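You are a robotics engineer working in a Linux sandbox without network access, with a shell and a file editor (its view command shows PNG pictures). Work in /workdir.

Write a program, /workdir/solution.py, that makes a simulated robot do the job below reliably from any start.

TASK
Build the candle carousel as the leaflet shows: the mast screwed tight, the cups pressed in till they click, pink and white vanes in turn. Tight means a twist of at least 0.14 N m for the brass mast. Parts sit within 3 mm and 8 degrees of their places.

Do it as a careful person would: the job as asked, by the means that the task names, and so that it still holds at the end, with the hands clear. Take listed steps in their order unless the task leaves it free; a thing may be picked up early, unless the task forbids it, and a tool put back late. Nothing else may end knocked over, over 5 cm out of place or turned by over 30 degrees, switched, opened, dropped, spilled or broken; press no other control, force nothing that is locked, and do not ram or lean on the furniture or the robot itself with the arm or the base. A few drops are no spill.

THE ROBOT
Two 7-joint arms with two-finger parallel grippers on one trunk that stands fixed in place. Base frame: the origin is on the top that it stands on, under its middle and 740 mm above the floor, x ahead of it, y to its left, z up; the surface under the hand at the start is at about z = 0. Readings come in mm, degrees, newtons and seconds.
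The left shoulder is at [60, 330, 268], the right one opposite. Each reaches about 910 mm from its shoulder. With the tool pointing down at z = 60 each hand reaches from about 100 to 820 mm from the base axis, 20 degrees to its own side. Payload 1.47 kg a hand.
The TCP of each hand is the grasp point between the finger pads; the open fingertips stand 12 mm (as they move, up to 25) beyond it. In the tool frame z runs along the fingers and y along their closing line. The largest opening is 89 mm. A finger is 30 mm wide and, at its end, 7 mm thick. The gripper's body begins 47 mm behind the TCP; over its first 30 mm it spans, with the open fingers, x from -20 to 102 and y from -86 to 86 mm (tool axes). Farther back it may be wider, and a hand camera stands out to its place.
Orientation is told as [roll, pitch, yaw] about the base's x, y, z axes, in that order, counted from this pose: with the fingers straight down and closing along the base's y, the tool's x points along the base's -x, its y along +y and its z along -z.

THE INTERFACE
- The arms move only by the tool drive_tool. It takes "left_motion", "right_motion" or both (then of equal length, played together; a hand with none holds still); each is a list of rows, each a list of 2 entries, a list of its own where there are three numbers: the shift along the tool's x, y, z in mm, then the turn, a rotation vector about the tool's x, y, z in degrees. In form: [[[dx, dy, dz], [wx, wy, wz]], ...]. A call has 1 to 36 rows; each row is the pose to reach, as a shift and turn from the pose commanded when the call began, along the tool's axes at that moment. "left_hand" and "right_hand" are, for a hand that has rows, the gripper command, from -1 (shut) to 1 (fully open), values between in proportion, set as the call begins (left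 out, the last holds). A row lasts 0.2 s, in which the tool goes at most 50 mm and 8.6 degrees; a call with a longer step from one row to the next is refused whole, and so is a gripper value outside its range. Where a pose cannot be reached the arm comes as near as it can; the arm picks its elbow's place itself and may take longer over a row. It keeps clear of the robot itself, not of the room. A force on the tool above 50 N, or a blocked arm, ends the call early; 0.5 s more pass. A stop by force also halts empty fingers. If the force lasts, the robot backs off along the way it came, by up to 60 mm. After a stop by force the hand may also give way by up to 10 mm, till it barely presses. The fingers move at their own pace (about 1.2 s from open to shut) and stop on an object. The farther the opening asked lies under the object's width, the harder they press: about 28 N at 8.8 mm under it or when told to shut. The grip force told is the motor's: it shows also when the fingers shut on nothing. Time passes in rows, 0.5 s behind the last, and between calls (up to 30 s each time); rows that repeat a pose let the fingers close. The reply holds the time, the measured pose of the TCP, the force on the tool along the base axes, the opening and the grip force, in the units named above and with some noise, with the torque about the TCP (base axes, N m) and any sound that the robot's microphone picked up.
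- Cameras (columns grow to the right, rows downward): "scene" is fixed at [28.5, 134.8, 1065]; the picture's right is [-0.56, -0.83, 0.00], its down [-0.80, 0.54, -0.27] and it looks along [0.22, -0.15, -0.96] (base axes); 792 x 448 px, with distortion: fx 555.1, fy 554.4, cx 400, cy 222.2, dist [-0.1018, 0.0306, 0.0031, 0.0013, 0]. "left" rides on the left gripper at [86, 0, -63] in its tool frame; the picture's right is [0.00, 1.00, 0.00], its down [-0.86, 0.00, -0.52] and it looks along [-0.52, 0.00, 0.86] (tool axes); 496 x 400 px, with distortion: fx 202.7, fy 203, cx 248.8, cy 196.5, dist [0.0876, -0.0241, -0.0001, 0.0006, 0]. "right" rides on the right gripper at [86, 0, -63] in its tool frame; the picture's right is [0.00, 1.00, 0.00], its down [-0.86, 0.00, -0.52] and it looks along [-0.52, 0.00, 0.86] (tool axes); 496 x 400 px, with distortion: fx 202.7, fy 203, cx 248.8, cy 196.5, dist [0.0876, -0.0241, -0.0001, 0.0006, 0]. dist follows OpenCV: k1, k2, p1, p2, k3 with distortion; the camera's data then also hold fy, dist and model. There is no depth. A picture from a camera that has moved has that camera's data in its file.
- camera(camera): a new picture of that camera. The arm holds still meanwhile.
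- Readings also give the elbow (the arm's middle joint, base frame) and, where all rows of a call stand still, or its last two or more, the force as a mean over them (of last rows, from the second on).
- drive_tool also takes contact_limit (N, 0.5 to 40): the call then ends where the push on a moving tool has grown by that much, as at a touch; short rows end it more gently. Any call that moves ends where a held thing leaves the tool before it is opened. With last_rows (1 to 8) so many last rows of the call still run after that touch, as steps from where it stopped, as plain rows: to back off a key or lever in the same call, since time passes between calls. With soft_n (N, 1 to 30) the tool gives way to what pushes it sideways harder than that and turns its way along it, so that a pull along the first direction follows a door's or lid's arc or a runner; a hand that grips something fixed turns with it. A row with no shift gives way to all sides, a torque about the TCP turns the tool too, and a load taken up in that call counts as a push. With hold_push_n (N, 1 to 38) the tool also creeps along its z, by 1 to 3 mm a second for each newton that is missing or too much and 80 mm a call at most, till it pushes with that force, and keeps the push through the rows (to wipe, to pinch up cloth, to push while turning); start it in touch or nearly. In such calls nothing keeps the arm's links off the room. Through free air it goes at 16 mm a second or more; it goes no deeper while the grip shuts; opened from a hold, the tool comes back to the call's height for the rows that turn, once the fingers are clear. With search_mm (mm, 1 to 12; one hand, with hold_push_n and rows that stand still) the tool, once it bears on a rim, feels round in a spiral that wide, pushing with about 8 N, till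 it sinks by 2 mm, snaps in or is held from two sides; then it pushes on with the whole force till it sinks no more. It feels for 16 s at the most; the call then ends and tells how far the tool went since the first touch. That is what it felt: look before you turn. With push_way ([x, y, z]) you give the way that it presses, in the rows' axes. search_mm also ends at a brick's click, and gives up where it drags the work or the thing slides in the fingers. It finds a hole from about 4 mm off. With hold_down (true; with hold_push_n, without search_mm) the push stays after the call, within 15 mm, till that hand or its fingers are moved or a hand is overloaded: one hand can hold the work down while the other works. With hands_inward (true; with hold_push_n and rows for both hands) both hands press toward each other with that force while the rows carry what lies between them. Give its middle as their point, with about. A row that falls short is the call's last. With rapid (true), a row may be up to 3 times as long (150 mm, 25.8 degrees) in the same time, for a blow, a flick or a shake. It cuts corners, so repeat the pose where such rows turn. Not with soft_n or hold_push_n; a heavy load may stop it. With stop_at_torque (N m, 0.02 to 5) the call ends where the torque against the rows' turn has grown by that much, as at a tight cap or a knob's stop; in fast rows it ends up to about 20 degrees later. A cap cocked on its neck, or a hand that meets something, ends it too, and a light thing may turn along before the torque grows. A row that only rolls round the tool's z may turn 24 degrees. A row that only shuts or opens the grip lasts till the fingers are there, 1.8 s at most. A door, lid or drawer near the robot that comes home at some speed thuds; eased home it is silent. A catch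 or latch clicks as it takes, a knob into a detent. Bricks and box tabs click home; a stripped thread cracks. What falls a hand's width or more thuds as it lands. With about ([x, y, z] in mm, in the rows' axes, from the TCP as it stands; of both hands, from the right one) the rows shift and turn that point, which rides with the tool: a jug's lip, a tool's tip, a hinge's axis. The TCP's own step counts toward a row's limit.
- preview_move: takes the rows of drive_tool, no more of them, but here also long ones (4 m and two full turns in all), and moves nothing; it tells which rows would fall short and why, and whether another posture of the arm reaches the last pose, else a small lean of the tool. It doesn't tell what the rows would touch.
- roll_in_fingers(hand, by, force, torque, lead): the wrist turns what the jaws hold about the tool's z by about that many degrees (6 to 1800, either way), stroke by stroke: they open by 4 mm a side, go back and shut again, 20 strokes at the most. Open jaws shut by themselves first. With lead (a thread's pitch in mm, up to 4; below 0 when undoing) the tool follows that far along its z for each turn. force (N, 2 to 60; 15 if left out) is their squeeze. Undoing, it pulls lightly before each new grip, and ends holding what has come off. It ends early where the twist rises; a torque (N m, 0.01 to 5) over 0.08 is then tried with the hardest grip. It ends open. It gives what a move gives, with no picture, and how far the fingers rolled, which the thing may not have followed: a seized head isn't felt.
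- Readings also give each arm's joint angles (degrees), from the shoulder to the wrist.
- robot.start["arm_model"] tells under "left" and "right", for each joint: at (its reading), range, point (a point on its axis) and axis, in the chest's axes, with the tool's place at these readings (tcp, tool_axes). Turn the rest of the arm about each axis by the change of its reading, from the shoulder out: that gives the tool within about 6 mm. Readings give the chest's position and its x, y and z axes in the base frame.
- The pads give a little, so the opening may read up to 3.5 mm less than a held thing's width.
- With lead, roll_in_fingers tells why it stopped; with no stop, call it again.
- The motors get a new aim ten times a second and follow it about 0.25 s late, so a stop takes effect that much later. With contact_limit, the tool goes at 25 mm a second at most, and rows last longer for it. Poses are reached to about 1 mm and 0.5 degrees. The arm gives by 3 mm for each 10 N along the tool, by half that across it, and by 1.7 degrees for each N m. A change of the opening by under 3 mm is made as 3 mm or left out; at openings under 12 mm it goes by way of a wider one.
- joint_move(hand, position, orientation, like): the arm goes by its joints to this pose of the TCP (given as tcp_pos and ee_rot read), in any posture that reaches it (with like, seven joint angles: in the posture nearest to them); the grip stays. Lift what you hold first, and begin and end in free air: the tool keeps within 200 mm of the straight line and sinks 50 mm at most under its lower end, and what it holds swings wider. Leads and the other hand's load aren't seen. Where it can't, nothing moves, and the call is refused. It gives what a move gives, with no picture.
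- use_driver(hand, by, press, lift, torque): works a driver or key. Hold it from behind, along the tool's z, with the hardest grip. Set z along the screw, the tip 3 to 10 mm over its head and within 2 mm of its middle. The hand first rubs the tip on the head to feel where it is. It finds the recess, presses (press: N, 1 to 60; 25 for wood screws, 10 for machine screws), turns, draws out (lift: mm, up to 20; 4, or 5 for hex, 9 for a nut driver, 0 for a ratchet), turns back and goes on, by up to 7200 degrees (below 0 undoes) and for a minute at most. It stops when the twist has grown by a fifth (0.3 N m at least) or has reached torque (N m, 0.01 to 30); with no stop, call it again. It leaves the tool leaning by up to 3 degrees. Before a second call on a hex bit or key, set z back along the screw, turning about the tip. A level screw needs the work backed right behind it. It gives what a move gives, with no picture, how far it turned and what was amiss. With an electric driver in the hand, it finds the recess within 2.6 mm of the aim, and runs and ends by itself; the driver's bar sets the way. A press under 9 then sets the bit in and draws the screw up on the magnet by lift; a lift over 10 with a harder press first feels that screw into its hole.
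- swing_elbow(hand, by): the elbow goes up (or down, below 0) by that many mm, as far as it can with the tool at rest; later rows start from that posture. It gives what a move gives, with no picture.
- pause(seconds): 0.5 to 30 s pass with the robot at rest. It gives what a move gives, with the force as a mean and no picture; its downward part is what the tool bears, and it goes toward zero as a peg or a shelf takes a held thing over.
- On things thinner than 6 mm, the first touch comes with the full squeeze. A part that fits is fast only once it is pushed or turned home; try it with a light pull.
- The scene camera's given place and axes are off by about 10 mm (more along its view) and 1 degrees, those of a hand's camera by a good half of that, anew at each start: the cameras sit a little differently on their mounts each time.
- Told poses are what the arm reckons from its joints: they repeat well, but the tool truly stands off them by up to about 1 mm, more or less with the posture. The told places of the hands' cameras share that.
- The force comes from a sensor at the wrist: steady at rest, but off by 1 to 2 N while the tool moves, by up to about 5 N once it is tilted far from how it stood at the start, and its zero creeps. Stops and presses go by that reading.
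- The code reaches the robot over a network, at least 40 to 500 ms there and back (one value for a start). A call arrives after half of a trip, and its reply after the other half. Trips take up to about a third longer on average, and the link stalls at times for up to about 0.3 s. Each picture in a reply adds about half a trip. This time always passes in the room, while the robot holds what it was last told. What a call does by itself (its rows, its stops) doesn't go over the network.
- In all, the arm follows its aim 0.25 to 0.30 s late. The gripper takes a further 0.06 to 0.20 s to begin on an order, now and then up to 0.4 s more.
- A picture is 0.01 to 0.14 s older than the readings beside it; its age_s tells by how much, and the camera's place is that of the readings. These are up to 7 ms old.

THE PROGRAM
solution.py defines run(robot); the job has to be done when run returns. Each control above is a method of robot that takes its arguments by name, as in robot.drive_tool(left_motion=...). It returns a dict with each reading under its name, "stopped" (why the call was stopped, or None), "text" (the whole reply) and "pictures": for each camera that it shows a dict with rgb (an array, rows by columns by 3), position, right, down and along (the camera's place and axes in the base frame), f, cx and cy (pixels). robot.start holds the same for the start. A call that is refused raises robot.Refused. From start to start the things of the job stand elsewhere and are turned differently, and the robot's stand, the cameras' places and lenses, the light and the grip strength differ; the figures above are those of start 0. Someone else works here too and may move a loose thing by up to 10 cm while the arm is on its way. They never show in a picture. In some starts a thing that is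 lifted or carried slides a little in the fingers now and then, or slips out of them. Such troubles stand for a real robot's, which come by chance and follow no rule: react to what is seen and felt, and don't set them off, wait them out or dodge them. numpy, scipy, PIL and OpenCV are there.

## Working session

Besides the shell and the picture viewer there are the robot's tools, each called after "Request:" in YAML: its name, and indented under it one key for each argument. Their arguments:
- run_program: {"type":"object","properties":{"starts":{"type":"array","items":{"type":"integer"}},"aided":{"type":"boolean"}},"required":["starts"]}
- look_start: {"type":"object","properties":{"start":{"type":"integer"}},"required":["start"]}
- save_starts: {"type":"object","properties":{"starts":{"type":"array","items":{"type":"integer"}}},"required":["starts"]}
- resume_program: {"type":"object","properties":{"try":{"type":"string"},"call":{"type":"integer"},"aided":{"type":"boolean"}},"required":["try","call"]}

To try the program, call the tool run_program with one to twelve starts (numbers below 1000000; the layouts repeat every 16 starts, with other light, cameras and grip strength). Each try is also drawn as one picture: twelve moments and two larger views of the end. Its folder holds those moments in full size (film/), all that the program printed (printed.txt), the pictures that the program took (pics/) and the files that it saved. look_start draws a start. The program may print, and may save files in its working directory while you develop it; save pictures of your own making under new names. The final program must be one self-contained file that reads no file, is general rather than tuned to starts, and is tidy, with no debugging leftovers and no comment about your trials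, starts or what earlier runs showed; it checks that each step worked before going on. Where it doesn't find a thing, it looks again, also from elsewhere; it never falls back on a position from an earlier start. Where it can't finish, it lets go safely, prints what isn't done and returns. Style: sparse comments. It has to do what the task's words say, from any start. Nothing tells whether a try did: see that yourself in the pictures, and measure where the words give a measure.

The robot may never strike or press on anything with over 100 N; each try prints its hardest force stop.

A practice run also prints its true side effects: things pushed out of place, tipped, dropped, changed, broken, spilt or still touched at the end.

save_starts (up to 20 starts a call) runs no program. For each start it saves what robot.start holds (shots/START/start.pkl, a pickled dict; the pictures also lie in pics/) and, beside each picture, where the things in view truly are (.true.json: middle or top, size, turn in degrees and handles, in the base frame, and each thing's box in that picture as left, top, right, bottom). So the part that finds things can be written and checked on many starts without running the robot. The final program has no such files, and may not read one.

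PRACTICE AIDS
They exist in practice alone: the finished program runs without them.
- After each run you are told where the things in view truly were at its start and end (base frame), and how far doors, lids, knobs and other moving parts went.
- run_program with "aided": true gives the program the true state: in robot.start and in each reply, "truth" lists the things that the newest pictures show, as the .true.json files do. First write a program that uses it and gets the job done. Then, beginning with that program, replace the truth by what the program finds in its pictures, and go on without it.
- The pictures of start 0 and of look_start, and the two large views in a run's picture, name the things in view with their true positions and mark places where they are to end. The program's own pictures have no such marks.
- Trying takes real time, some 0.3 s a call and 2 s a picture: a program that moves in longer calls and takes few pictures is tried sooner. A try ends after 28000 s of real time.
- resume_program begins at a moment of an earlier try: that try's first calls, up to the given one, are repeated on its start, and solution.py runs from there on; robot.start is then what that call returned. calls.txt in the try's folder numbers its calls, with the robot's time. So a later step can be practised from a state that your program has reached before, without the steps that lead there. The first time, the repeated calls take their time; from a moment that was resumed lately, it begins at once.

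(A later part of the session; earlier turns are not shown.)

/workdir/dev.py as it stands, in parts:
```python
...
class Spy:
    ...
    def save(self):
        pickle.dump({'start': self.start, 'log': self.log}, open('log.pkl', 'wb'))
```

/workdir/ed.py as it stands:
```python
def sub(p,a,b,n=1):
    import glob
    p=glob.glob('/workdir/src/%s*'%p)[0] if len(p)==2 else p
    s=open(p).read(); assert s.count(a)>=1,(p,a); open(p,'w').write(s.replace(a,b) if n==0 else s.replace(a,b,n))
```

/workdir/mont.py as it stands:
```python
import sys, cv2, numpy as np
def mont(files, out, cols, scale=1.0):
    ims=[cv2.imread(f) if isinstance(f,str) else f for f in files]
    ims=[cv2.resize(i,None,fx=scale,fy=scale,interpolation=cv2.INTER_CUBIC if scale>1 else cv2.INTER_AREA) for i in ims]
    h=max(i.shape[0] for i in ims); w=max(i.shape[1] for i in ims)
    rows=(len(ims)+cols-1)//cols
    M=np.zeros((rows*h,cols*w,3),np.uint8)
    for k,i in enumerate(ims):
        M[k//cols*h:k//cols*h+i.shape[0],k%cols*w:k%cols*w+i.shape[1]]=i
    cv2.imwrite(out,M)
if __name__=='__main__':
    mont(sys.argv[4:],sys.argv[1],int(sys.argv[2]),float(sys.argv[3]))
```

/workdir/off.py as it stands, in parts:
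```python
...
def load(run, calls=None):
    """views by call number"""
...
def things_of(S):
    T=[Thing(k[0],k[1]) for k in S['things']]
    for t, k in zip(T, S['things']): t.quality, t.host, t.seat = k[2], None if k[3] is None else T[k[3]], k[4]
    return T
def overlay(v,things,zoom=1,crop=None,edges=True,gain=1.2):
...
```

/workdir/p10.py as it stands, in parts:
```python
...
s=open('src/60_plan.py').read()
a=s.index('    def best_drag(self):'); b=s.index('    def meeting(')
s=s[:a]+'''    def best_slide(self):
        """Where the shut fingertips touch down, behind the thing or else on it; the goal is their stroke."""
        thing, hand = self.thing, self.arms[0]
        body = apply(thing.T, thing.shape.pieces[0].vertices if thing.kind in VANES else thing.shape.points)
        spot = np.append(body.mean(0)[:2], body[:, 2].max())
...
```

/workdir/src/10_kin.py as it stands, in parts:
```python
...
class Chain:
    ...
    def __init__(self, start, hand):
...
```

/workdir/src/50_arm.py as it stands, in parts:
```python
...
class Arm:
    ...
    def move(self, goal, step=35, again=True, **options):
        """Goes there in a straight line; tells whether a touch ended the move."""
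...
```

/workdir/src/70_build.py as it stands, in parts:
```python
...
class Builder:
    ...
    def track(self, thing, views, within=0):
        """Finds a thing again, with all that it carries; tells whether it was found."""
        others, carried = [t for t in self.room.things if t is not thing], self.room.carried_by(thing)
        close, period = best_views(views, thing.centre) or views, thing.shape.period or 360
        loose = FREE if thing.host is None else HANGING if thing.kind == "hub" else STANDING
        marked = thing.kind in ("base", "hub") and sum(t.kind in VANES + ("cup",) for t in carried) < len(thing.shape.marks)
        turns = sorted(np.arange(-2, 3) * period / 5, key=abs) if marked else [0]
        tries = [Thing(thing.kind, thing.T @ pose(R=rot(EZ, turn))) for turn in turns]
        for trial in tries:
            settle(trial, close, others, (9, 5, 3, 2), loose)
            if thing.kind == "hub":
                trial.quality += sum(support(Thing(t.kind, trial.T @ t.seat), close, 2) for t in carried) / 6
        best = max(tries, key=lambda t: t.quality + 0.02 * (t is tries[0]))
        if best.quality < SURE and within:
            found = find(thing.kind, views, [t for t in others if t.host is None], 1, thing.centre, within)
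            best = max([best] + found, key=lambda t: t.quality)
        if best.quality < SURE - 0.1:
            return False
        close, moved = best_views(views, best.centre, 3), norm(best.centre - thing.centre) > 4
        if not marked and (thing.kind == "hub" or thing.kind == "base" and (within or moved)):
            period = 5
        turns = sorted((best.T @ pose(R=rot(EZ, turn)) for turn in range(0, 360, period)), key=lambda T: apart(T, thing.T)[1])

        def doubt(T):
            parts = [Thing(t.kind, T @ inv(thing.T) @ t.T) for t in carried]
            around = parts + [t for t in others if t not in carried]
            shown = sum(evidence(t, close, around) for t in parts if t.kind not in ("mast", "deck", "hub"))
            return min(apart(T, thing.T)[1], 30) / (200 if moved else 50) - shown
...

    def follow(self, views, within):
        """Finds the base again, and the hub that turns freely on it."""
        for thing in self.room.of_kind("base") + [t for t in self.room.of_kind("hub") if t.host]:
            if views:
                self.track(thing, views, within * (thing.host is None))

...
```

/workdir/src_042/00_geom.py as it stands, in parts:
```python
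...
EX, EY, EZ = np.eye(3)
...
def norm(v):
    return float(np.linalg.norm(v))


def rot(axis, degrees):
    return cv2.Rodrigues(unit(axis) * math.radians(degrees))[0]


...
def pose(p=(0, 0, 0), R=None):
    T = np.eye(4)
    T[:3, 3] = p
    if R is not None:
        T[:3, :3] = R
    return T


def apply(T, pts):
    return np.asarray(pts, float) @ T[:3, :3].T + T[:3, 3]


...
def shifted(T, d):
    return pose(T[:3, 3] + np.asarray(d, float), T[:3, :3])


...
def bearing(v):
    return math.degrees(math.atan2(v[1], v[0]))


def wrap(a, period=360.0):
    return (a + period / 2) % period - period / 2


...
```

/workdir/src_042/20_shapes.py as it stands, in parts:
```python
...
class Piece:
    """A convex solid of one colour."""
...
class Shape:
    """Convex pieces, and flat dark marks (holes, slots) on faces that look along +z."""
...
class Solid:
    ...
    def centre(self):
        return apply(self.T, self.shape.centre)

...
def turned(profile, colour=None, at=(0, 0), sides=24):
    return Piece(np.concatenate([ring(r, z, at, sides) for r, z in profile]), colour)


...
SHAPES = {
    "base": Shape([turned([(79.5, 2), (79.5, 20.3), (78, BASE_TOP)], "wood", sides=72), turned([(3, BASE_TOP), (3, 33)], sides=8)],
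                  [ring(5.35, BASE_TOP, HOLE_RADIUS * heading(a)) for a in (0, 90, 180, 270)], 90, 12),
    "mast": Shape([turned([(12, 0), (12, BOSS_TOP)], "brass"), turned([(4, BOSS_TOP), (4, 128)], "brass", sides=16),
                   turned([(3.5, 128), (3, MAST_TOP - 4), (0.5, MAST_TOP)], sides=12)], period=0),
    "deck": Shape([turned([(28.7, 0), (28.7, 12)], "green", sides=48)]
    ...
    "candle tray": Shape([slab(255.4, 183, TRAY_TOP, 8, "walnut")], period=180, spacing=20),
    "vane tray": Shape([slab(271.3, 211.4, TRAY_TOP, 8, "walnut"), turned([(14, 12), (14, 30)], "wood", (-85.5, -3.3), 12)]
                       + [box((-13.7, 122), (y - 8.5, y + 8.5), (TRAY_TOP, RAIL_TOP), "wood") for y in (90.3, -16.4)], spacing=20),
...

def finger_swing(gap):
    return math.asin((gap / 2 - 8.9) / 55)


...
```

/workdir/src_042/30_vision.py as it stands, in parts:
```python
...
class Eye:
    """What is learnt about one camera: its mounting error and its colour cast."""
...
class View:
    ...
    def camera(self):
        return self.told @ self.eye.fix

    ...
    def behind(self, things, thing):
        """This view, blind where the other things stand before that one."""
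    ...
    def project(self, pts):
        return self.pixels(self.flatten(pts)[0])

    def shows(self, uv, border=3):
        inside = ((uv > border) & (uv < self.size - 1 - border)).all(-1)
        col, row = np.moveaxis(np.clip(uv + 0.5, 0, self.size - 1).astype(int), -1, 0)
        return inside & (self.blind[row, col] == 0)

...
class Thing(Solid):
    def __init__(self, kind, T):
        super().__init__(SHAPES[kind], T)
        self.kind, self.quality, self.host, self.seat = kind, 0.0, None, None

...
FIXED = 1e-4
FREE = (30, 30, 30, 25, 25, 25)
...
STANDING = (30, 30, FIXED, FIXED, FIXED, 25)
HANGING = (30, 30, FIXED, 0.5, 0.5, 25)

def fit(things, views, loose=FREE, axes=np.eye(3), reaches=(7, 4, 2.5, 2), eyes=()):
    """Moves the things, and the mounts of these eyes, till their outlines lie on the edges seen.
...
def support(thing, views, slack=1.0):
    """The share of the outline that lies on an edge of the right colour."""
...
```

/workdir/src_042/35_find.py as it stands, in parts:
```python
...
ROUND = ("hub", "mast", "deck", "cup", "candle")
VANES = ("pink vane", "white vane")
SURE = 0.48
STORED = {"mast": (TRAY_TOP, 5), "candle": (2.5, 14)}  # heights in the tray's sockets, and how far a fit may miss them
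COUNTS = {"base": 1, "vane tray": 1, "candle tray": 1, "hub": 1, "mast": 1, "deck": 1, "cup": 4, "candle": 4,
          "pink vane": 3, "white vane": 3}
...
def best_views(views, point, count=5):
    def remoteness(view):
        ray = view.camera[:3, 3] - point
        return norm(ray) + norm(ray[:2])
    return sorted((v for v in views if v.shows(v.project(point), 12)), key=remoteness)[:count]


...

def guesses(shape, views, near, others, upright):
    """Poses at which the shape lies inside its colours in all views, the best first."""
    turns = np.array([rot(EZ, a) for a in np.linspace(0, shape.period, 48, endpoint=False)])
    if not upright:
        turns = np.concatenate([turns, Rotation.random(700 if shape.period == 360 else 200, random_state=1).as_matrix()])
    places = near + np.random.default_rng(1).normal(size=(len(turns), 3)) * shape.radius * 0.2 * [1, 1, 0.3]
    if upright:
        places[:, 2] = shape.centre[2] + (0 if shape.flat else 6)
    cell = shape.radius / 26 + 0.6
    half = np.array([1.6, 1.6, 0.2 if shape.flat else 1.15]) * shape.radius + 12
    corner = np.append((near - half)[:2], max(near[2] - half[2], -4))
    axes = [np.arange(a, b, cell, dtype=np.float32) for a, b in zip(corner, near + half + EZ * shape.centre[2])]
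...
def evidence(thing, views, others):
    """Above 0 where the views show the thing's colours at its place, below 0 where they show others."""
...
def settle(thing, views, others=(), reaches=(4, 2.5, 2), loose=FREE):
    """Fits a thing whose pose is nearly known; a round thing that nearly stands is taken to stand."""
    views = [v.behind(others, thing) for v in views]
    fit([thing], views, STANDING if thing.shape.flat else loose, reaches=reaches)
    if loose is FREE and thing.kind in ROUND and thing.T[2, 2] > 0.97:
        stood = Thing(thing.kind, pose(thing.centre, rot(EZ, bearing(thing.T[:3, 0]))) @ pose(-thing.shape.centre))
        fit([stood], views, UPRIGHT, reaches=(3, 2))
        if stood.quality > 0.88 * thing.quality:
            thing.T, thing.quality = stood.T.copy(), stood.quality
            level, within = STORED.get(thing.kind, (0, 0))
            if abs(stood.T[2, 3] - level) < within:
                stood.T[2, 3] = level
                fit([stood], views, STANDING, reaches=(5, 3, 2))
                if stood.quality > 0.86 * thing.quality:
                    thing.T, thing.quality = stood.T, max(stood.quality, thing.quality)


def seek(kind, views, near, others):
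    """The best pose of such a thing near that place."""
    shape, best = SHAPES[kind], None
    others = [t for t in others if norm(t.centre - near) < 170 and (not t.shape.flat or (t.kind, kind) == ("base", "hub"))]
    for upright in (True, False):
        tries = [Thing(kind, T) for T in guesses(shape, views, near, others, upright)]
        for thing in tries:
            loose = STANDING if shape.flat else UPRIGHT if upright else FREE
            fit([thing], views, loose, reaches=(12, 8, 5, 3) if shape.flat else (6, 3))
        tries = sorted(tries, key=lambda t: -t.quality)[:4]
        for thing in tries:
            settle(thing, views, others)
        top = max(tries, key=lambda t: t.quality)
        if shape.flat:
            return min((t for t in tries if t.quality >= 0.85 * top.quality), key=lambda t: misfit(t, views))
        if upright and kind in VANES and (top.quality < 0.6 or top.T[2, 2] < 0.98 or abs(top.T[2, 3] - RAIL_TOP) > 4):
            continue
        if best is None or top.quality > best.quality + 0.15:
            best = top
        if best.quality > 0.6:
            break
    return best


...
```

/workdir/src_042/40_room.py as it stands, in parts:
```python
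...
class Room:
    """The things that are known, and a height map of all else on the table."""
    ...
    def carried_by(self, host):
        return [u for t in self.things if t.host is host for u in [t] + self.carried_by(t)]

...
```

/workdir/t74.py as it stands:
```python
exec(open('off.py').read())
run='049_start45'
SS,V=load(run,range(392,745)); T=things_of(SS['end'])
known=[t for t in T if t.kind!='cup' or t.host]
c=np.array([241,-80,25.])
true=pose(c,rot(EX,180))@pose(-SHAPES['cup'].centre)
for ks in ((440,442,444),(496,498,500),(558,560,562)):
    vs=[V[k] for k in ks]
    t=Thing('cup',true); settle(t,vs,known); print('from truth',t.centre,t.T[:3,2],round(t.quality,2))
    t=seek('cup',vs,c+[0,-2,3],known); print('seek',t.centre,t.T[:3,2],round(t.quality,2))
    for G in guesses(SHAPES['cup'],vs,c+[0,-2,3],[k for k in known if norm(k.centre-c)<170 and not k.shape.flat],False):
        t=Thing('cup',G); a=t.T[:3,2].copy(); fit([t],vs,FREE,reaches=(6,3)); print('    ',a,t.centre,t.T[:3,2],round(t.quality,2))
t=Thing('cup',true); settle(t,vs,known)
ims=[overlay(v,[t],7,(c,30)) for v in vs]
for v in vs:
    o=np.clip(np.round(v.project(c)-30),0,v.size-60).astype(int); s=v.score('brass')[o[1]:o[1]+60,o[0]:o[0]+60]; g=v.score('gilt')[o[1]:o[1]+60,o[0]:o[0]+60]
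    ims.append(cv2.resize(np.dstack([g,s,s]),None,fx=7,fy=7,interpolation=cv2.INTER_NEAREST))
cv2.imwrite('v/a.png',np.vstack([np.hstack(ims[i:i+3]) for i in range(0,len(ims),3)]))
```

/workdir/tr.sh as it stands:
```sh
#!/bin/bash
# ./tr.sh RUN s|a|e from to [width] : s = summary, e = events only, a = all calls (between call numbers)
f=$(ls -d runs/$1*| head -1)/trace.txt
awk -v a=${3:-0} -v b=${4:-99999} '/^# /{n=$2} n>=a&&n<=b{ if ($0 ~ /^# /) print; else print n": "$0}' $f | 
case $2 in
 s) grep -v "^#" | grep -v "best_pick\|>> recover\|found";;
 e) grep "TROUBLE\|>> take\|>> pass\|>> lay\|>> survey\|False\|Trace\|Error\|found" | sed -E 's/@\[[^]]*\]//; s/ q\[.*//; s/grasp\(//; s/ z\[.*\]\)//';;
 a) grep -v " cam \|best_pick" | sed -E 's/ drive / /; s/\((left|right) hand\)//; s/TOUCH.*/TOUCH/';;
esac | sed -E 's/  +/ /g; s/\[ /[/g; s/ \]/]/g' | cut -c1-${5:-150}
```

```bash
cd /workdir && ./tr.sh 049_start17 s 1195 1300 170 | grep -v "in_place candle\|in_place hub" | head -40;  ./tr.sh 049_start17 s 1440 1560 170 | grep -v "in_place candle\|in_place hub" | head -50
```

```text
1199: grip [2.7 -0.2 -3.2] [0. 0.3 0.1] chg 4.3/0.0 q0.45 TRUE [0.3 -2.1 2.6] t3 y129
1199: track hub@[332.6 60.5 191.7] t2 y-13 q0.43 True TRUE [-1.6 -0.5 0.3] t2 y69
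1201: grip [2.5 -0.2 -2.7] [0. 0.3 0.1] chg 0.5/0.0 q0.36 TRUE [0.5 -2.1 2.6] t3 y107
1201: track hub@[332.7 60.1 191.7] t2 y12 q0.44 True TRUE [-1.7 -0.1 0.3] t2 y69
1210: track base@[332.5 61.2 17.5] t0 y-52 q0.75 True TRUE [-0.5 -1.2 -0.5] t0 y-97
1210: track hub@[333.3 60.6 191.7] t2 y12 q0.44 False TRUE [-2.3 -0.6 0.3] t2 y69
1210: !! TROUBLE in put the carousel is not where it was
1210: ==== step at call 1210 mount a pink vane cpu 305
1210: >> put right choice(2.4 right tilt18 q[67 8 0 105 -17 75 120])
1213: grip [2.6 -0.2 -3.] [0. 0.3 0.1] chg 0.3/0.0 q0.48 TRUE [1.4 -1.2 2.7] t3 y132
1213: track hub@[332.7 60.3 191.7] t2 y14 q0.50 True TRUE [-1.7 -0.3 0.3] t2 y69
1215: grip [2.7 -0.3 -3.2] [0. 0.3 0.1] chg 0.1/0.0 q0.45 TRUE [1. -1.7 2.5] t3 y134
1215: track hub@[332.5 60.2 191.7] t2 y16 q0.41 True TRUE [-1.5 -0.2 0.3] t2 y69
1222: sink pink vane aim [-0. 0.] at [0.3 -0.2 9.4] miss cam [-1. 0.]
1224: grip [-0.1 0. 1.6] [0. -3. 0.1] chg 1.7/3.3 q0.46 TRUE [-1.5 0.6 -1.4] t3 y135
1224: track hub@[332.5 60.2 191.7] t2 y16 q0.41 False TRUE [-1.5 -0.2 0.3] t2 y70
1235: track base@[332.9 61.4 17.5] t0 y-52 q0.80 True TRUE [-0.9 -1.4 -0.5] t0 y-97
1235: track hub@[332.9 60.4 191.7] t2 y16 q0.41 False TRUE [-1.9 -0.4 0.3] t2 y70
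1235: !! TROUBLE in put the carousel is not where it was
1236: >> lay_down right
1245: ==== step at call 1245 mount a pink vane cpu 309
1245: >> survey
1294: track base@[332.1 61.2 17.5] t0 y-57 q0.79 True TRUE [-0.1 -1.2 -0.5] t0 y-97
1294: track hub@[331.9 60.3 191.7] t2 y10 q0.97 True TRUE [-0.9 -0.3 0.3] t2 y70
1294: in_place pink vane [-0. -0. 0.] [-0. 0. -0.] True
1294: in_place pink vane [-0. -0. 0.] [-0. 0. -0.] True
1294: in_place white vane [1.9 -5.3 -0.1] [-3.7 -1.9 3.3] False
1294: in_place white vane [1.9 -5.3 -0.1] [-3.7 -1.9 3.3] False
1450: track base@[331.7 61.7 17.5] t0 y-57 q0.80 True TRUE [0.3 -1.7 -0.5] t0 y-97
1450: track hub@[332.7 59.9 191.7] t3 y10 q0.66 True TRUE [0.3 0.1 0.3] t2 y71
1455: track base@[331.9 61.7 17.5] t0 y-57 q0.78 True TRUE [0.1 -1.7 -0.5] t0 y-97
1455: track hub@[332.9 60. 191.7] t3 y10 q0.66 False TRUE [0.1 0. 0.3] t2 y71
1475: track base@[331.3 60.4 17.5] t0 y-52 q0.75 True TRUE [0.7 -0.4 -0.5] t0 y-97
1475: track hub@[341.3 77.4 191.7] t3 y12 q0.51 True TRUE [-8.3 -17.4 0.3] t2 y71
1475: in_place pink vane [2.1 -2.5 1.8] [6.5 -8.3 8.9] False
1475: in_place white vane [2.5 -3.5 -2.9] [-2.3 -18.2 23.2] False
1475: in_place pink vane [0. 0. 0.] [-0. -0. 0.] True
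1479: track base@[332.7 61.2 17.5] t0 y-52 q0.52 True TRUE [-0.7 -1.2 -0.5] t0 y-97
1479: track hub@[342.7 78.2 191.7] t3 y12 q0.51 False TRUE [-9.7 -18.2 0.3] t2 y71
1479: in_place pink vane [-2.3 -2.4 -2.8] [0.1 0.6 -0.6] True
1487: track base@[332.6 60.9 17.5] t0 y-52 q0.64 True TRUE [-0.6 -0.9 -0.5] t0 y-97
1487: track hub@[342.7 77.8 191.7] t3 y12 q0.51 False TRUE [-9.7 -17.8 0.3] t2 y71
1487: !! TROUBLE in review the pink vane is not seen in its place
1487: ==== step at call 1487 mount a pink vane cpu 372
1487: >> survey
1536: track base@[332.1 61.4 17.5] t0 y-52 q0.68 True TRUE [-0.1 -1.4 -0.5] t0 y-97
1536: track hub@[342.2 78.4 191.7] t3 y12 q0.51 False TRUE [-9.2 -18.4 0.3] t2 y71
1536: in_place pink vane [0.3 0.8 1.2] [0. -0.3 0.2] True
1536: in_place pink vane [0.3 0.8 1.2] [0. -0.3 0.2] True
1536: ==== step at call 1536 mount a pink vane cpu 383
1536: >> survey
```

```bash
cd /workdir && cat > t76.py <<'EOF'
exec(open('off.py').read())
run=sys.argv[1]; ks=[int(x) for x in sys.argv[2].split(',')]
SS,V=load(run,range(min(ks)-1,max(ks)+1)); ims=[]
for k in ks:
    v=V[max(j for j in V if j<=k)]; T=things_of(SS[max(j for j in SS if j!='end' and j<=k)]); hub=[t for t in T if t.kind=='hub'][0]
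    ims.append(overlay(v,[hub],2,(hub.centre,110))); print(v.call,v.camera[:3,3].round(),round(support(hub,[v.behind(T,hub)]),2))
while len(ims)%3: ims.append(ims[0]*0)
cv2.imwrite('v/a.png',np.vstack([np.hstack(ims[i:i+3]) for i in range(0,len(ims),3)]))
EOF
grep -a " cam " runs/049_start17/trace.txt | awk '($2>1200 && $2<1240)||($2>1445&&$2<1490) {printf "%s ", $2}'; python t76.py 049_start17 1210,1224,1235,1455,1479,1487
```

```text
1201 1204 1206 1210 1213 1215 1224 1229 1231 1235 1446 1448 1450 1453 1455 1457 1461 1467 1475 1477 1479 1481 1483 1485 1487 1210 [428. 232. 342.] 0.15
1224 [357.  41. 357.] 0.28
1235 [501. 161. 343.] 0.0
1455 [463. -51. 340.] 0.49
1479 [399. 122. 366.] 0.51
1487 [179. 124. 408.] 0.0
```

View /workdir/v/a.png

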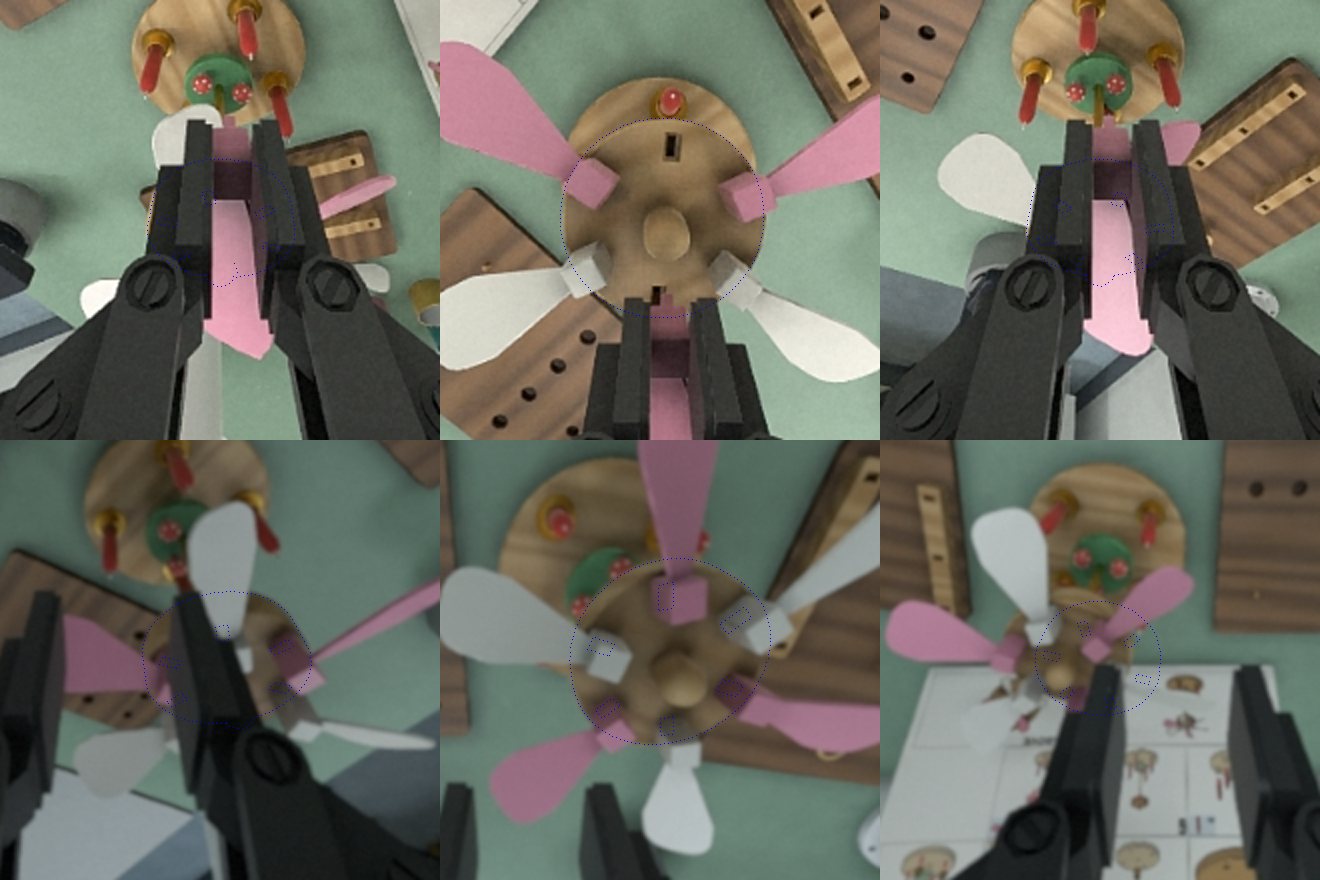

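```bash
cd /workdir && cat src/40_room.py && sed -n 1,60p devrun.py | cut -c1-220
```

```text
# ---------------------------------------------------------------- the room

def cell_of(pts):
    return np.clip(np.round((pts[:, :2] - GRID[0, 0, :2]) / CELL).astype(int), 0, np.array(GRID.shape[:2]) - 1)


def clearance(solids, pts, reach):
    out = np.full(len(pts), reach, float)
    low, high = pts.min(0) - reach, pts.max(0) + reach
    for solid in solids:
        centre, radius = solid.centre, solid.shape.radius
        if (centre > low - radius).all() and (centre < high + radius).all():
            near = np.flatnonzero(((pts - centre) ** 2).sum(1) < (radius + reach) ** 2)
            if len(near):
                out[near] = np.minimum(out[near], solid.distance(pts[near], reach))
    return out


class Room:
    """The things that are known, and a height map of all else on the table."""

    SPREADS = np.array([0, 4, 8, 12, 20, 32, 48, 64, 88], np.float32)

    def __init__(self):
        self.things, self.stale = [], True
        self.trunk = [Solid(Shape([turned([(38, 0), (38, 900)], sides=12), turned([(62, 0), (62, 20)], sides=12)]), pose())]
        self.tops = np.zeros(GRID.shape[:2] + self.SPREADS.shape, np.float32)
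        self.mat = np.zeros(GRID.shape[:2], bool)

    def of_kind(self, *kinds):
        return [t for t in self.things if t.kind in kinds]

    def loose(self, *kinds):
        return [t for t in self.of_kind(*kinds) if t.host is None]

    def carried_by(self, host):
        return [u for t in self.things if t.host is host for u in [t] + self.carried_by(t)]

    def move(self, thing, T):
        change = T @ inv(thing.T)
        for t in [thing] + self.carried_by(thing):
            t.T = change @ t.T

    def clearance(self, solids, pts, reach):
        above = np.minimum(pts[:, 2:] - self.tops[tuple(cell_of(pts).T)], self.SPREADS).max(1)
        return np.minimum(above, clearance(solids, pts, reach))

    def map_clutter(self, views, posts):
        """Space is free where some view looks through it onto the mat, the base or a tray."""
        def votes(masks, pts):
            pixels = [v.project(pts) for v in views]
            return sum(v.shows(uv) * sample(mask, uv).astype(int) for v, mask, uv in zip(views, masks, pixels))

        free = [cv2.morphologyEx((v.score("mat") > 110).astype(np.uint8), cv2.MORPH_OPEN, np.ones((3, 3))) for v in views]
        mat = cv2.morphologyEx((votes(free, GRID) > 1).astype(np.uint8), cv2.MORPH_OPEN, disc(16))
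        self.mat = mat > 0
        if mat.any():
            cv2.fillConvexPoly(mat, cv2.convexHull(cv2.findNonZero(mat)), 1)
        for view, mask in zip(views, free):
            for thing in self.of_kind(*FLAT):
                mask |= cv2.dilate(view.draw(thing.shape.pieces, thing.T), np.ones((7, 7)))
        solid = (votes(free, GRID) == 0) & (np.maximum.accumulate(cv2.erode(mat, disc(8)), 0) > 0) & (GRID[..., 0] > 20)
        for post in posts:
            solid &= np.linalg.norm((GRID - post)[..., :2], axis=2) > 85
        known = np.zeros(solid.shape, np.uint8)
        for thing in self.of_kind(*ROUND, *VANES):
            cv2.fillConvexPoly(known, cv2.convexHull(cell_of(apply(thing.T, thing.shape.points))[:, ::-1].astype(np.int32)), 1)
        solid = cv2.morphologyEx(solid.astype(np.uint8) & (1 - cv2.dilate(known, disc(9))), cv2.MORPH_OPEN, disc(5)) > 0
        # What no view can rule out is taken to rise steeply away from the robot.
        depth = np.cumsum(solid, 0)
        limit = np.minimum(45 + 1.6 * CELL * (depth - np.maximum.accumulate(depth * ~solid, 0)), 260)
        heights = np.zeros(solid.shape, np.float32)
        for z in np.concatenate([np.arange(0, 60, 6), np.arange(60, 260, 14)]):
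            cells = np.argwhere(solid & (limit > z))
            if len(cells):
                i, j = np.resize(cells, (len(cells) // 1000 + 1, 1000, 2)).transpose(2, 0, 1)
                hidden = votes(free, GRID[i, j] + z * EZ) == 0
                heights[i[hidden], j[hidden]] = z + (6 if z < 60 else 14)
        if self.mat.any():  # a wall may stand at the mat's far edge
            heights[GRID[..., 0] > GRID[self.mat][:, 0].max() - 50] = 1000
        self.tops = np.stack([cv2.dilate(heights, disc(r)) for r in self.SPREADS], -1)


# ---------------------------------------------------------------- DEV
import pickle, time, traceback, os
np.set_printoptions(suppress=True, precision=1, linewidth=250)
class Spy:
    def __init__(self, robot):
        self.robot, self.start, self.Refused, self.log = robot, robot.start, robot.Refused, []
        self.f = open('trace.txt', 'w'); self.truth = None; self.n = CFG.get('call', 0); self.pics = 0
    def note(self, *a):
        print(*a, file=self.f, flush=True)
    def __getattr__(self, name):
        fn = getattr(self.robot, name)
        def call(**kw):
            try:
                r = fn(**kw)
            except self.Refused as e:
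                self.note('#', self.n, name, 'REFUSED', e); raise
            self.n += 1
            lite = {k: v for k, v in r.items() if k not in ('text',)}
            if r.get('pictures'):
                lite['pictures'] = {h: {**p, 'rgb': None} for h, p in r['pictures'].items()}; self.pics += 1
            self.log.append((name, {k: v for k, v in kw.items() if not k.endswith('motion')}, lite))
            if name == 'camera':
                self.truth = r.get('truth'); self.note('#', self.n, 'cam', kw['camera'][0], self.pics - 1); return r
            h = [h for h in HANDS if h + '_motion' in kw or kw.get('hand') == h][0]
            opts = ' '.join('%s=%s' % (k[:7], round(v, 2)) for k, v in kw.items() if isinstance(v, (int, float)))
            extra = [l[:75] for l in r.get('text', '').split('\n') if l.strip() and not l.startswith(('left_', 'right_', 'chest', 'time_s', 'left joints', 'right joints', 'taken', 'stops so', 'hardest'))]
            self.note('#', self.n, h[0].upper(), name[:5], len(kw.get(h + '_motion', [])), opts, 't%.0f' % r['time_s'], np.array(r[h + '_tcp_pos']), np.round(r[h + '_ee_rot']).astype(int), 'F', np.array(r[h + '_wrist_for
            return r
        return call

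def state_of(b):
    T = b.room.things
    return dict(things=[(t.kind, t.T, t.quality, T.index(t.host) if t.host else None, t.seat) for t in T], heights=b.room.tops[..., 0].copy(), mat=b.room.mat,
                arms=[(a.eye.fix, a.eye.cast, a.mount, a.parked, a.held and T.index(a.held), a.held and [g.T is a.grasp.T for g in grasps(a.held.kind)].index(True), a.grip) for a in b.arms],
                surveys=b.surveys, rolled=b.rolled, stale=b.room.stale, tight=b.tight, now={k: v for k, v in b.link.now.items() if k not in ('pictures', 'text')})

def restore(b, S):
    T = b.room.things = [Thing(k[0], pose(k[1][:3, 3], Rotation.from_matrix(k[1][:3, :3]).as_matrix())) for k in S['things']]
    for t, k in zip(T, S['things']): t.quality, t.host, t.seat = k[2], None if k[3] is None else T[k[3]], k[4]
    b.room.tops = np.stack([cv2.dilate(S['heights'], disc(r)) for r in Room.SPREADS], -1); b.room.mat = S['mat']
    for a, k in zip(b.arms, S['arms']):
        a.eye.fix, a.eye.cast, a.mount, a.parked = k[:4]; a.body = hand_body(a.mount); a.cloud.cache_clear()
        if k[4]: a.held = T[k[4]]; a.grasp = grasps(a.held.kind)[k[5]]; a.grip = k[6]
    b.surveys, b.room.stale, b.tight = S['surveys'], S['stale'], S['tight']; b.rolled = S.get('rolled', 0)

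def describe(x):
    if isinstance(x, Thing): return '%s@%s t%.0f y%.0f q%.2f' % (x.kind, x.centre, angle_between(x.T[:3, 2], EZ), bearing(x.T[:3, 0]), x.quality)
    if isinstance(x, Arm): return x.hand
    if isinstance(x, Grasp): return 'grasp(w%g z%s y%s)' % (x.width, np.round(x.T[:3, 2], 1), np.round(x.T[:3, 1], 1))
    if isinstance(x, Choice): return 'choice(%.1f %s %s tilt%.0f q%s)' % (x.cost, describe(x.arm), describe(x.grasp), angle_between(x.tool[:3, 2], -EZ), np.round(x.posture).astype(int))
    if isinstance(x, (str, bool, np.bool_)): return str(x)
    return ''

def watch(spy):
    states = {}
    def near_truth(t):
        c = [u for u in spy.truth or [] if t.kind.split()[-1] in u['name'].split()[-1] and norm(np.array(u['centre']) - t.centre) < 25]
        if not c: return ''
```

```bash
cd /workdir && cat > t77.py <<'EOF'
exec(open('off.py').read())
import pickle
data=[]
for run in sys.argv[1:]:
    SS=pickle.load(open('runs/'+run+'/states.pkl','rb')); ks=sorted(k for k in SS if k!='end')
    hk=[k for k in ks if any(t[0]=='hub' and t[3] is not None for t in SS[k]['things'])]
    if not hk: continue
    SS,V=load(run,range(hk[0],min(hk[-1]+40,1470 if '17' in run else 9999)))
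    for k,v in V.items():
        k0=max(j for j in ks if j<k); S=SS[k0]; T=things_of(S); hub=[t for t in T if t.kind=='hub'][0]
        tr=[u for u in v.truth or [] if 'hub' in u['name']]
        if not tr or norm(v.camera[:3,3]-hub.centre)>300 or not v.shows(v.project(hub.centre),12): continue
        v.scores={}; v.now=None; v.truth=None
        data.append((run,k,v.__dict__,S['things'],tr[0]))
    print(run,len(data),data[-1][-1])
for d in data: d[2]['eye']=(d[2]['eye'].fix,d[2]['eye'].cast)
pickle.dump(data,open('hubs.pkl','wb'))
EOF
python t77.py 049_start16 049_start28 049_start17 045_start14 045_start15 042_start8 042_start9 042_start10 042_start11
```

```text
049_start16 29 {'name': 'rotor hub', 'centre': [322.0, 78.0, 192.0], 'size': [80.0, 80.0, 68.0], 'yaw': 150.0, 'tilt': 2, 'foot_top_z': [157.0, 228.0]}
049_start28 63 {'name': 'rotor hub', 'centre': [379.0, -51.0, 192.0], 'size': [80.0, 80.0, 68.0], 'yaw': 81.0, 'tilt': 2, 'foot_top_z': [157.0, 228.0]}
049_start17 108 {'name': 'rotor hub', 'centre': [333.0, 60.0, 192.0], 'size': [80.0, 80.0, 68.0], 'yaw': 71.0, 'tilt': 2, 'foot_top_z': [156.0, 228.0]}
045_start14 135 {'name': 'rotor hub', 'centre': [360.0, -54.0, 192.0], 'size': [80.0, 80.0, 68.0], 'yaw': -109.0, 'tilt': 2, 'foot_top_z': [157.0, 228.0]}
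045_start15 167 {'name': 'rotor hub', 'centre': [364.0, 54.0, 192.0], 'size': [80.0, 80.0, 68.0], 'yaw': 45.0, 'tilt': 1, 'foot_top_z': [157.0, 227.0]}
042_start8 196 {'name': 'rotor hub', 'centre': [377.0, 214.0, 192.0], 'size': [80.0, 80.0, 68.0], 'yaw': 15.0, 'tilt': 2, 'foot_top_z': [157.0, 227.0]}
042_start9 226 {'name': 'rotor hub', 'centre': [346.0, 271.0, 192.0], 'size': [80.0, 80.0, 68.0], 'yaw': 76.0, 'tilt': 2, 'foot_top_z': [157.0, 228.0]}
042_start10 257 {'name': 'rotor hub', 'centre': [350.0, 137.0, 192.0], 'size': [80.0, 80.0, 68.0], 'yaw': -28.0, 'tilt': 2, 'foot_top_z': [157.0, 228.0]}
042_start11 302 {'name': 'rotor hub', 'centre': [331.0, -80.0, 192.0], 'size': [80.0, 80.0, 68.0], 'yaw': 143.0, 'tilt': 2, 'foot_top_z': [157.0, 228.0]}
```

```bash
cd /workdir && cat > t78.py <<'EOF'
exec(open('off.py').read())
data=pickle.load(open('hubs.pkl','rb')); rng=np.random.default_rng(0)
def rotor(hub,vanes):
    whole=Thing("hub",hub.T)
    pieces=[Piece(apply(v.seat,p.vertices),p.colour) for v in vanes for p in v.shape.pieces[::2]]
    marks=[m for m in hub.shape.marks if all(norm(m.mean(0)[:2]-v.seat[:2,3])>5 for v in vanes)]
    whole.shape=Shape(hub.shape.pieces+pieces,marks,360 if vanes else 60); whole.shape.centre=hub.shape.centre
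    return whole
rows=[]
for run,k,d,things,tr in data[int(sys.argv[1])::2]:
    v=View.__new__(View); v.__dict__=dict(d); e=Eye(); e.fix,e.cast=d['eye']; v.eye=e
    T=things_of({'things':things}); hub=[t for t in T if t.kind=='hub'][0]; vanes=[t for t in T if t.host is hub]
    yaw=bearing(hub.T[:3,0]); true_yaw=yaw+wrap(tr['yaw']-yaw,60); c=np.array(tr['centre'])
    start=pose(np.append(hub.centre[:2]+rng.normal(size=2),hub.centre[2]),rot(EZ,true_yaw-yaw+rng.uniform(-4,4))@hub.T[:3,:3])@pose(-hub.shape.centre)
    def err(t): return [norm((t.centre-c)[:2]),abs(wrap(bearing(t.T[:3,0])-true_yaw,60))]
    room=Room(); room.things=T; room.move(hub,start); others=[t for t in T if t is not hub]
    a=Thing('hub',start); settle(a,[v],others,(9,5,3,2),HANGING); qa=a.quality+sum(support(Thing(t.kind,a.T@t.seat),[v],2) for t in vanes)/6
    t0=time.time(); w=rotor(hub,vanes); vv=[v.behind([t for t in others if t not in vanes],hub)]
    fit([w],vv,(3,3,FIXED,.5,.5,25),reaches=(9,5,3,2)); dt=time.time()-t0
    b=Thing('hub',w.T); fit([b],[v.behind(others,hub)],(.5,.5,FIXED,.2,.2,.5),reaches=(3,2)); 
    rows.append([len(vanes),v.gap,qa,*err(a),w.quality,support(w,vv,2),*err(w),b.quality,*err(b),dt,k,int(run.split('start')[1])])
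np.save('v/r%s.npy'%sys.argv[1],np.array(rows))
EOF
python t78.py 0 & python t78.py 1; wait; python - <<'EOF'
import numpy as np
np.set_printoptions(suppress=True,precision=2,linewidth=170)
R=np.vstack([np.load('/workdir/v/r%d.npy'%i) for i in (0,1)])
print('n gap | qa ea ya | qw qw2 ew yw | qb eb yb')
for held in (1,0):
  for n in range(7):
    r=R[(R[:,0]==n)&((R[:,1]<14)==held)]
    if len(r): print(held,n,len(r),'med',np.median(r[:,2:13],0),'\n      worst',np.array([r[:,j].min() if j in (2,5,6,9) else r[:,j].max() for j in range(2,12)]))
EOF
```

```text
n gap | qa ea ya | qw qw2 ew yw | qb eb yb
1 0 21 med [0.75 0.67 0.19 0.75 0.83 0.67 0.19 0.75 0.66 0.18 0.01] 
      worst [0.68 1.97 8.59 0.68 0.74 1.96 8.54 0.68 2.   8.54]
1 1 18 med [0.83 0.74 0.17 0.75 0.83 0.73 0.34 0.74 0.73 0.21 0.02] 
      worst [0.74 1.79 0.66 0.68 0.77 1.89 1.52 0.69 1.79 0.87]
1 2 19 med [0.79 0.75 0.3  0.71 0.77 0.81 0.32 0.66 0.73 0.28 0.02] 
      worst [0.64 1.84 0.96 0.51 0.66 1.88 0.97 0.54 1.85 0.96]
1 3 19 med [0.87 0.91 0.3  0.69 0.79 0.88 0.3  0.63 0.99 0.21 0.03] 
      worst [0.77 1.54 0.94 0.62 0.72 1.73 0.61 0.54 1.61 0.51]
1 4 36 med [0.77 1.28 0.57 0.67 0.78 1.29 0.28 0.52 1.38 0.29 0.03] 
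      worst [ 0.07 29.45 26.99  0.35  0.45  4.77  0.87  0.    4.77  0.73]
1 5 22 med [0.75 0.67 0.37 0.66 0.78 0.65 0.2  0.49 0.61 0.2  0.03] 
      worst [ 0.11  4.74 16.72  0.43  0.56  2.04  1.35  0.    2.25  1.35]
1 6 3 med [0.5  0.96 7.95 0.7  0.83 0.95 0.25 0.52 0.44 0.25 0.03] 
      worst [ 0.4   2.18 10.7   0.64  0.74  2.49  0.4   0.29  2.19  0.4 ]
0 0 18 med [0.63 0.85 0.49 0.63 0.69 0.85 0.48 0.63 0.84 0.48 0.01] 
      worst [0.54 1.41 6.13 0.54 0.58 1.41 6.17 0.54 1.41 6.17]
0 1 18 med [0.68 0.94 0.37 0.67 0.73 0.77 0.36 0.63 0.81 0.26 0.02] 
      worst [0.43 2.39 3.3  0.61 0.68 1.33 2.76 0.53 1.33 2.76]
0 2 22 med [0.73 0.93 0.31 0.66 0.75 0.87 0.34 0.59 0.93 0.26 0.02] 
      worst [ 0.09 23.02  9.62  0.52  0.6   2.39  1.18  0.46  2.36  0.93]
0 3 18 med [0.71 0.87 1.05 0.64 0.76 0.69 0.28 0.53 0.74 0.42 0.02] 
      worst [ 0.11 23.58 14.05  0.55  0.63  1.7   0.48  0.39  1.88  0.62]
0 4 23 med [0.71 1.13 1.32 0.68 0.79 1.02 0.2  0.52 0.94 0.42 0.03] 
      worst [ 0.14 15.24  4.32  0.57  0.73  1.85  0.68  0.38  1.56  1.4 ]
0 5 37 med [0.63 0.66 2.   0.64 0.77 0.65 0.33 0.5  0.48 0.32 0.03] 
      worst [ 0.14 16.38 22.59  0.49  0.58  1.69  0.97  0.3   1.25  0.96]
0 6 28 med [0.54 1.   4.49 0.61 0.76 1.38 0.29 0.47 1.14 0.29 0.03] 
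      worst [ 0.25 20.03 22.35  0.1   0.19  3.17  8.07  0.27  3.16  8.09]
```

```bash
cd /workdir && cp -r src src_049 && cat > p16.py <<'EOF'
from ed import sub
sub('20','turned([(14, 12), (14, 30)], "wood", (-85.5, -3.3), 12)','turned([(13.5, 12), (13.5, 34.5)], "wood", (-87.5, 0), 12)')
sub('20','''def finger_swing(gap):''','''def rotor_shape(vanes):
    """The hub with these vanes in it."""
    hub = SHAPES["hub"]
    pieces = [Piece(apply(v.seat, p.vertices), p.colour) for v in vanes for p in v.shape.pieces[::2]]
    slots = [m for m in hub.marks if all(norm(m.mean(0) - v.seat[:3, 3]) > 5 for v in vanes)]
    shape = Shape(hub.pieces + pieces, slots, 360 if vanes else hub.period)
    shape.centre = hub.centre
    return shape


def finger_swing(gap):''')
sub('30','HANGING = (30, 30, FIXED, 0.5, 0.5, 25)','HANGING = (3, 3, FIXED, 0.5, 0.5, 25)')
sub('70','''        others, carried = [t for t in self.room.things if t is not thing], self.room.carried_by(thing)
        close, period = best_views(views, thing.centre) or views, thing.shape.period or 360
        loose = FREE if thing.host is None else HANGING if thing.kind == "hub" else STANDING
        marked = thing.kind in ("base", "hub") and sum(t.kind in VANES + ("cup",) for t in carried) < len(thing.shape.marks)
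''','''        others, carried = [t for t in self.room.things if t is not thing], self.room.carried_by(thing)
        close, period = best_views(views, thing.centre) or views, thing.shape.period or 360
        if thing.kind == "hub" and thing.host:
            return self.track_rotor(thing, [view.behind([t for t in others if t not in carried], thing) for view in close])
        marked = thing.kind in ("base", "hub") and sum(t.kind == "cup" for t in carried) < COUNTS["cup"]
''')
sub('70','''            settle(trial, close, others, (9, 5, 3, 2), loose)
            if thing.kind == "hub":
                trial.quality += sum(support(Thing(t.kind, trial.T @ t.seat), close, 2) for t in carried) / 6
''','''            settle(trial, close, others, (9, 5, 3, 2), STANDING if thing.host else FREE)
''')
sub('70','''        if not marked and (thing.kind == "hub" or thing.kind == "base" and (within or moved)):''','''        if thing.kind == "base" and not marked and (within or moved):''')
sub('70','''    def follow(self, views, within):''','''    def track_rotor(self, hub, views):
        """Finds how the hub, with its vanes, has turned on the mast's tip."""
        vanes, centre = self.room.carried_by(hub), hub.shape.centre
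        on_tip = shifted(hub.T, apply(hub.host.T @ hub.seat, centre) - hub.centre)
        poses = [on_tip @ pose(R=rot(EZ, turn)) for turn in sorted(range(-180, 180, 6) if vanes else range(-24, 25, 12), key=abs)]
        if vanes:
            poses[1:] = sorted(poses[1:], key=lambda T: -sum(evidence(Thing(v.kind, T @ v.seat), views, ()) for v in vanes))[:3]
        shape = rotor_shape(vanes)
        tries = [Thing("hub", T, shape) for T in poses]
        for trial in tries:
            fit([trial], views, HANGING, reaches=(9, 5, 3, 2))
        best = max(tries, key=lambda t: t.quality + 0.03 * (t is tries[0]))
        if best.quality > SURE - 0.1:
            self.room.move(hub, best.T)
        return best.quality > SURE - 0.1

    def follow(self, views, within):''')
sub('30','''    def __init__(self, kind, T):
        super().__init__(SHAPES[kind], T)''','''    def __init__(self, kind, T, shape=None):
        super().__init__(shape or SHAPES[kind], T)''')
# upside down
sub('35','''def guesses(shape, views, near, others, upright):
    """Poses at which the shape lies inside its colours in all views, the best first."""
    turns = np.array([rot(EZ, a) for a in np.linspace(0, shape.period, 48, endpoint=False)])
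    if not upright:''','''def guesses(shape, views, near, others, upright):
    """Poses at which the shape lies inside its colours in all views, the best first; upright is -1 for upside down."""
    turns = np.array([rot(EZ, a) @ rot(EX, 180 * (upright < 0)) for a in np.linspace(0, shape.period, 48, endpoint=False)])
    if not upright:''')
sub('35','''    if loose is FREE and thing.kind in ROUND and thing.T[2, 2] > 0.97:
        stood = Thing(thing.kind, pose(thing.centre, rot(EZ, bearing(thing.T[:3, 0]))) @ pose(-thing.shape.centre))
''','''    flipped = thing.kind in REVERSIBLE and thing.T[2, 2] < -0.97
    if loose is FREE and thing.kind in ROUND and (thing.T[2, 2] > 0.97 or flipped):
        R = rot(EZ, bearing(thing.T[:3, 0])) @ rot(EX, 180 * flipped)
        stood = Thing(thing.kind, pose(thing.centre, R) @ pose(-thing.shape.centre))
''')
sub('35','''    for upright in (True, False):''','''    for upright in (1, -1, 0) if kind in REVERSIBLE else (1, 0):''')
sub('35','''        if best is None or top.quality > best.quality + 0.15:''','''        if best is None or top.quality > best.quality + (0.08 if upright else 0.15):''')
sub('35','''SURE = 0.48''','''REVERSIBLE = ("deck", "cup")  # these also stand upside down
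SURE = 0.48''')
EOF
python p16.py && python t74.py 2>&1 | grep "seek\|truth"; ./tr.sh 049_start17 a 349 384 170 | grep -v "joint" | head -40
```

```text
from truth [241.05 -79.97  26.23] [-0. -0. -1.] 0.61
seek [241.06 -80.01  26.19] [-0. -0. -1.] 0.62
from truth [240.91 -80.21  26.44] [ 0. -0. -1.] 0.61
seek [240.92 -80.23  26.42] [-0. -0. -1.] 0.61
from truth [240.57 -79.93  27.02] [ 0. -0. -1.] 0.64
seek [240.6  -79.89  27.07] [ 0. -0. -1.] 0.63
349: track cup@[136.3 269.6 12.4] t0 y9 q0.67 True 
349: >> take cup@[136.3 269.6 12.4] t0 y9 q0.67 choice(16.5 left grasp(w19.4 z[-0.5 0.5 -0.7] y[0.7 0.7 0.]) tilt48 q[121 -55 -97 156 -42 88 -136]) 
# 350 L 2 left_ha=-0.32 t790 [160.1 223.2 97.1] [0 -22 120] F [-0.9 0.1 0.5] g 30.4
# 351 L 4 t791 [160. 223.8 200.1] [0 -22 120] F [-0.9 -0.1 0.2] g 30.4
# 352 L 13 t795 [172.2 229.4 200.1] [24 7 44] F [-1. 0. 0.1] g 30.4
# 353 L 13 t798 [183.4 236.6 199.7] [0 48 -36] F [-0.7 0.2 0.3] g 30.4
# 354 L 4 t800 [182.3 236.7 81.3] [0 48 -36] F [-0.8 0.2 0.3] g 30.4
355: track cup@[136.7 269.5 12.5] t0 y9 q0.69 True 
# 356 L 4 contact=5 t802 [167. 247. 64.7] [0 48 -36] F [-0.6 0.1 0.1] g 30.4
# 357 L 2 contact=5 t803 [166.1 248.2 63.2] [0 48 -36] F [-0.7 0.1 0.4] g 30.4
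# 358 L 2 contact=5 t805 [165. 249.2 61.2] [0 48 -36] F [-0.6 0.3 0.5] g 30.4
# 359 L 7 contact=4 t807 [147.1 262. 41.8] [0 48 -36] F [-0.6 -0.1 0.4] g 30.4
# 360 L 3 left_ha=-1.0 t809 [147.1 262. 41.8] [0 48 -36] F [-0.9 -0.1 0.6] g 19.2
# 361 L 6 t811 [147. 262.2 66.6] [0 48 -36] F [-0.4 0. -0.4] g 19.2
# 362 L 4 t812 [147. 262.2 73.7] [0 48 -36] F [-0.6 0.4 -0.2] g 19.2 left hand out of reach, approached as far as the arm can: ro
362: !! TROUBLE in take the left arm fell short
362: >> recover
# 363 L 7 contact=8 t814 [177. 262.2 80.1] [0 48 -36] F [-1. 0.3 -0.1] g 19.2
# 364 L 7 contact=8 t816 [176.5 262.5 109.9] [0 48 -36] F [-0.5 0.1 -0.2] g 19.2
364: ==== step at call 364 mount a cup cpu 94
364: >> put left choice(1.9 left tilt48 q[75 42 -18 95 -16 84 148])
# 365 L 7 t819 [175.7 262.6 270.] [0 48 -36] F [-0.6 0.2 -0.2] g 19.2
# 366 L 26 t825 [270.8 131.8 270.3] [-20 -36 131] F [-0.6 0.3 -0.1] g 19.2
# 367 L 22 t831 [366.2 2.3 269.1] [0 48 -97] F [-0.7 0.9 0.] g 19.2
# 368 L 7 t833 [366.1 1.6 109.6] [0 48 -97] F [-0.6 0.4 0.3] g 19.2
369: grip [-1.8 0.1 1.2] [-0. 0.1 -0.] chg 2.5/0.0 q0.69 
369: track base@[331.8 59.7 17.5] t0 y-52 q0.88 True TRUE [0.2 -0.7 -0.5] t0 y-97
# 370 L 4 contact=5 t835 [366.1 1.2 82.1] [0 48 -97] F [-0.6 0.8 0.] g 19.2
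371: grip [-1.8 0.1 1.3] [-0. 0.1 -0.] chg 0.1/0.0 q0.56 
371: track base@[332. 59.8 17.5] t0 y-52 q0.84 True TRUE [-0. -0.8 -0.5] t0 y-97
# 372 L 2 contact=5 t837 [366.2 1.3 74.5] [0 48 -97] F [-0.8 0.5 -0.1] g 19.2
# 373 L 2 contact=5 t839 [366.1 1.1 72.3] [0 48 -97] F [-0.8 0.5 0.1] g 19.2
# 374 L 2 contact=5 t840 [366.1 0.9 70.3] [0 48 -97] F [-0.8 0.7 0.2] g 19.2
# 375 L 2 contact=5 t841 [366.9 1.2 67.9] [0 48 -97] F [-0.7 0.5 0.1] g 19.2
# 376 L 2 contact=5 t842 [365.9 1.2 65.7] [0 48 -97] F [-0.2 0.4 0.2] g 19.2
# 377 L 15 contact=3 t845 [366.4 1.5 55.8] [0 48 -97] F [-0.9 0.5 0.8] g 19.2 stopped in row 10 : TOUCH
# 378 L 6 hold_pu=26 t847 [367.2 -0.3 52.] [0 49 -98] F [-5.9 3.8 24.9] g 19.2 heard: snap
# 379 L 3 t848 [366.1 0.9 52.6] [0 48 -97] F [-3.5 1.7 8.8] g 19.2
# 380 L 3 t850 [366. 1.1 52.8] [0 48 -97] F [-0.6 -1.9 -0.1] g 19.2
# 381 L 2 left_ha=-0.36 t851 [366.2 1.3 52.2] [0 48 -97] F [-0.5 0.5 0.2] g 27.9
```

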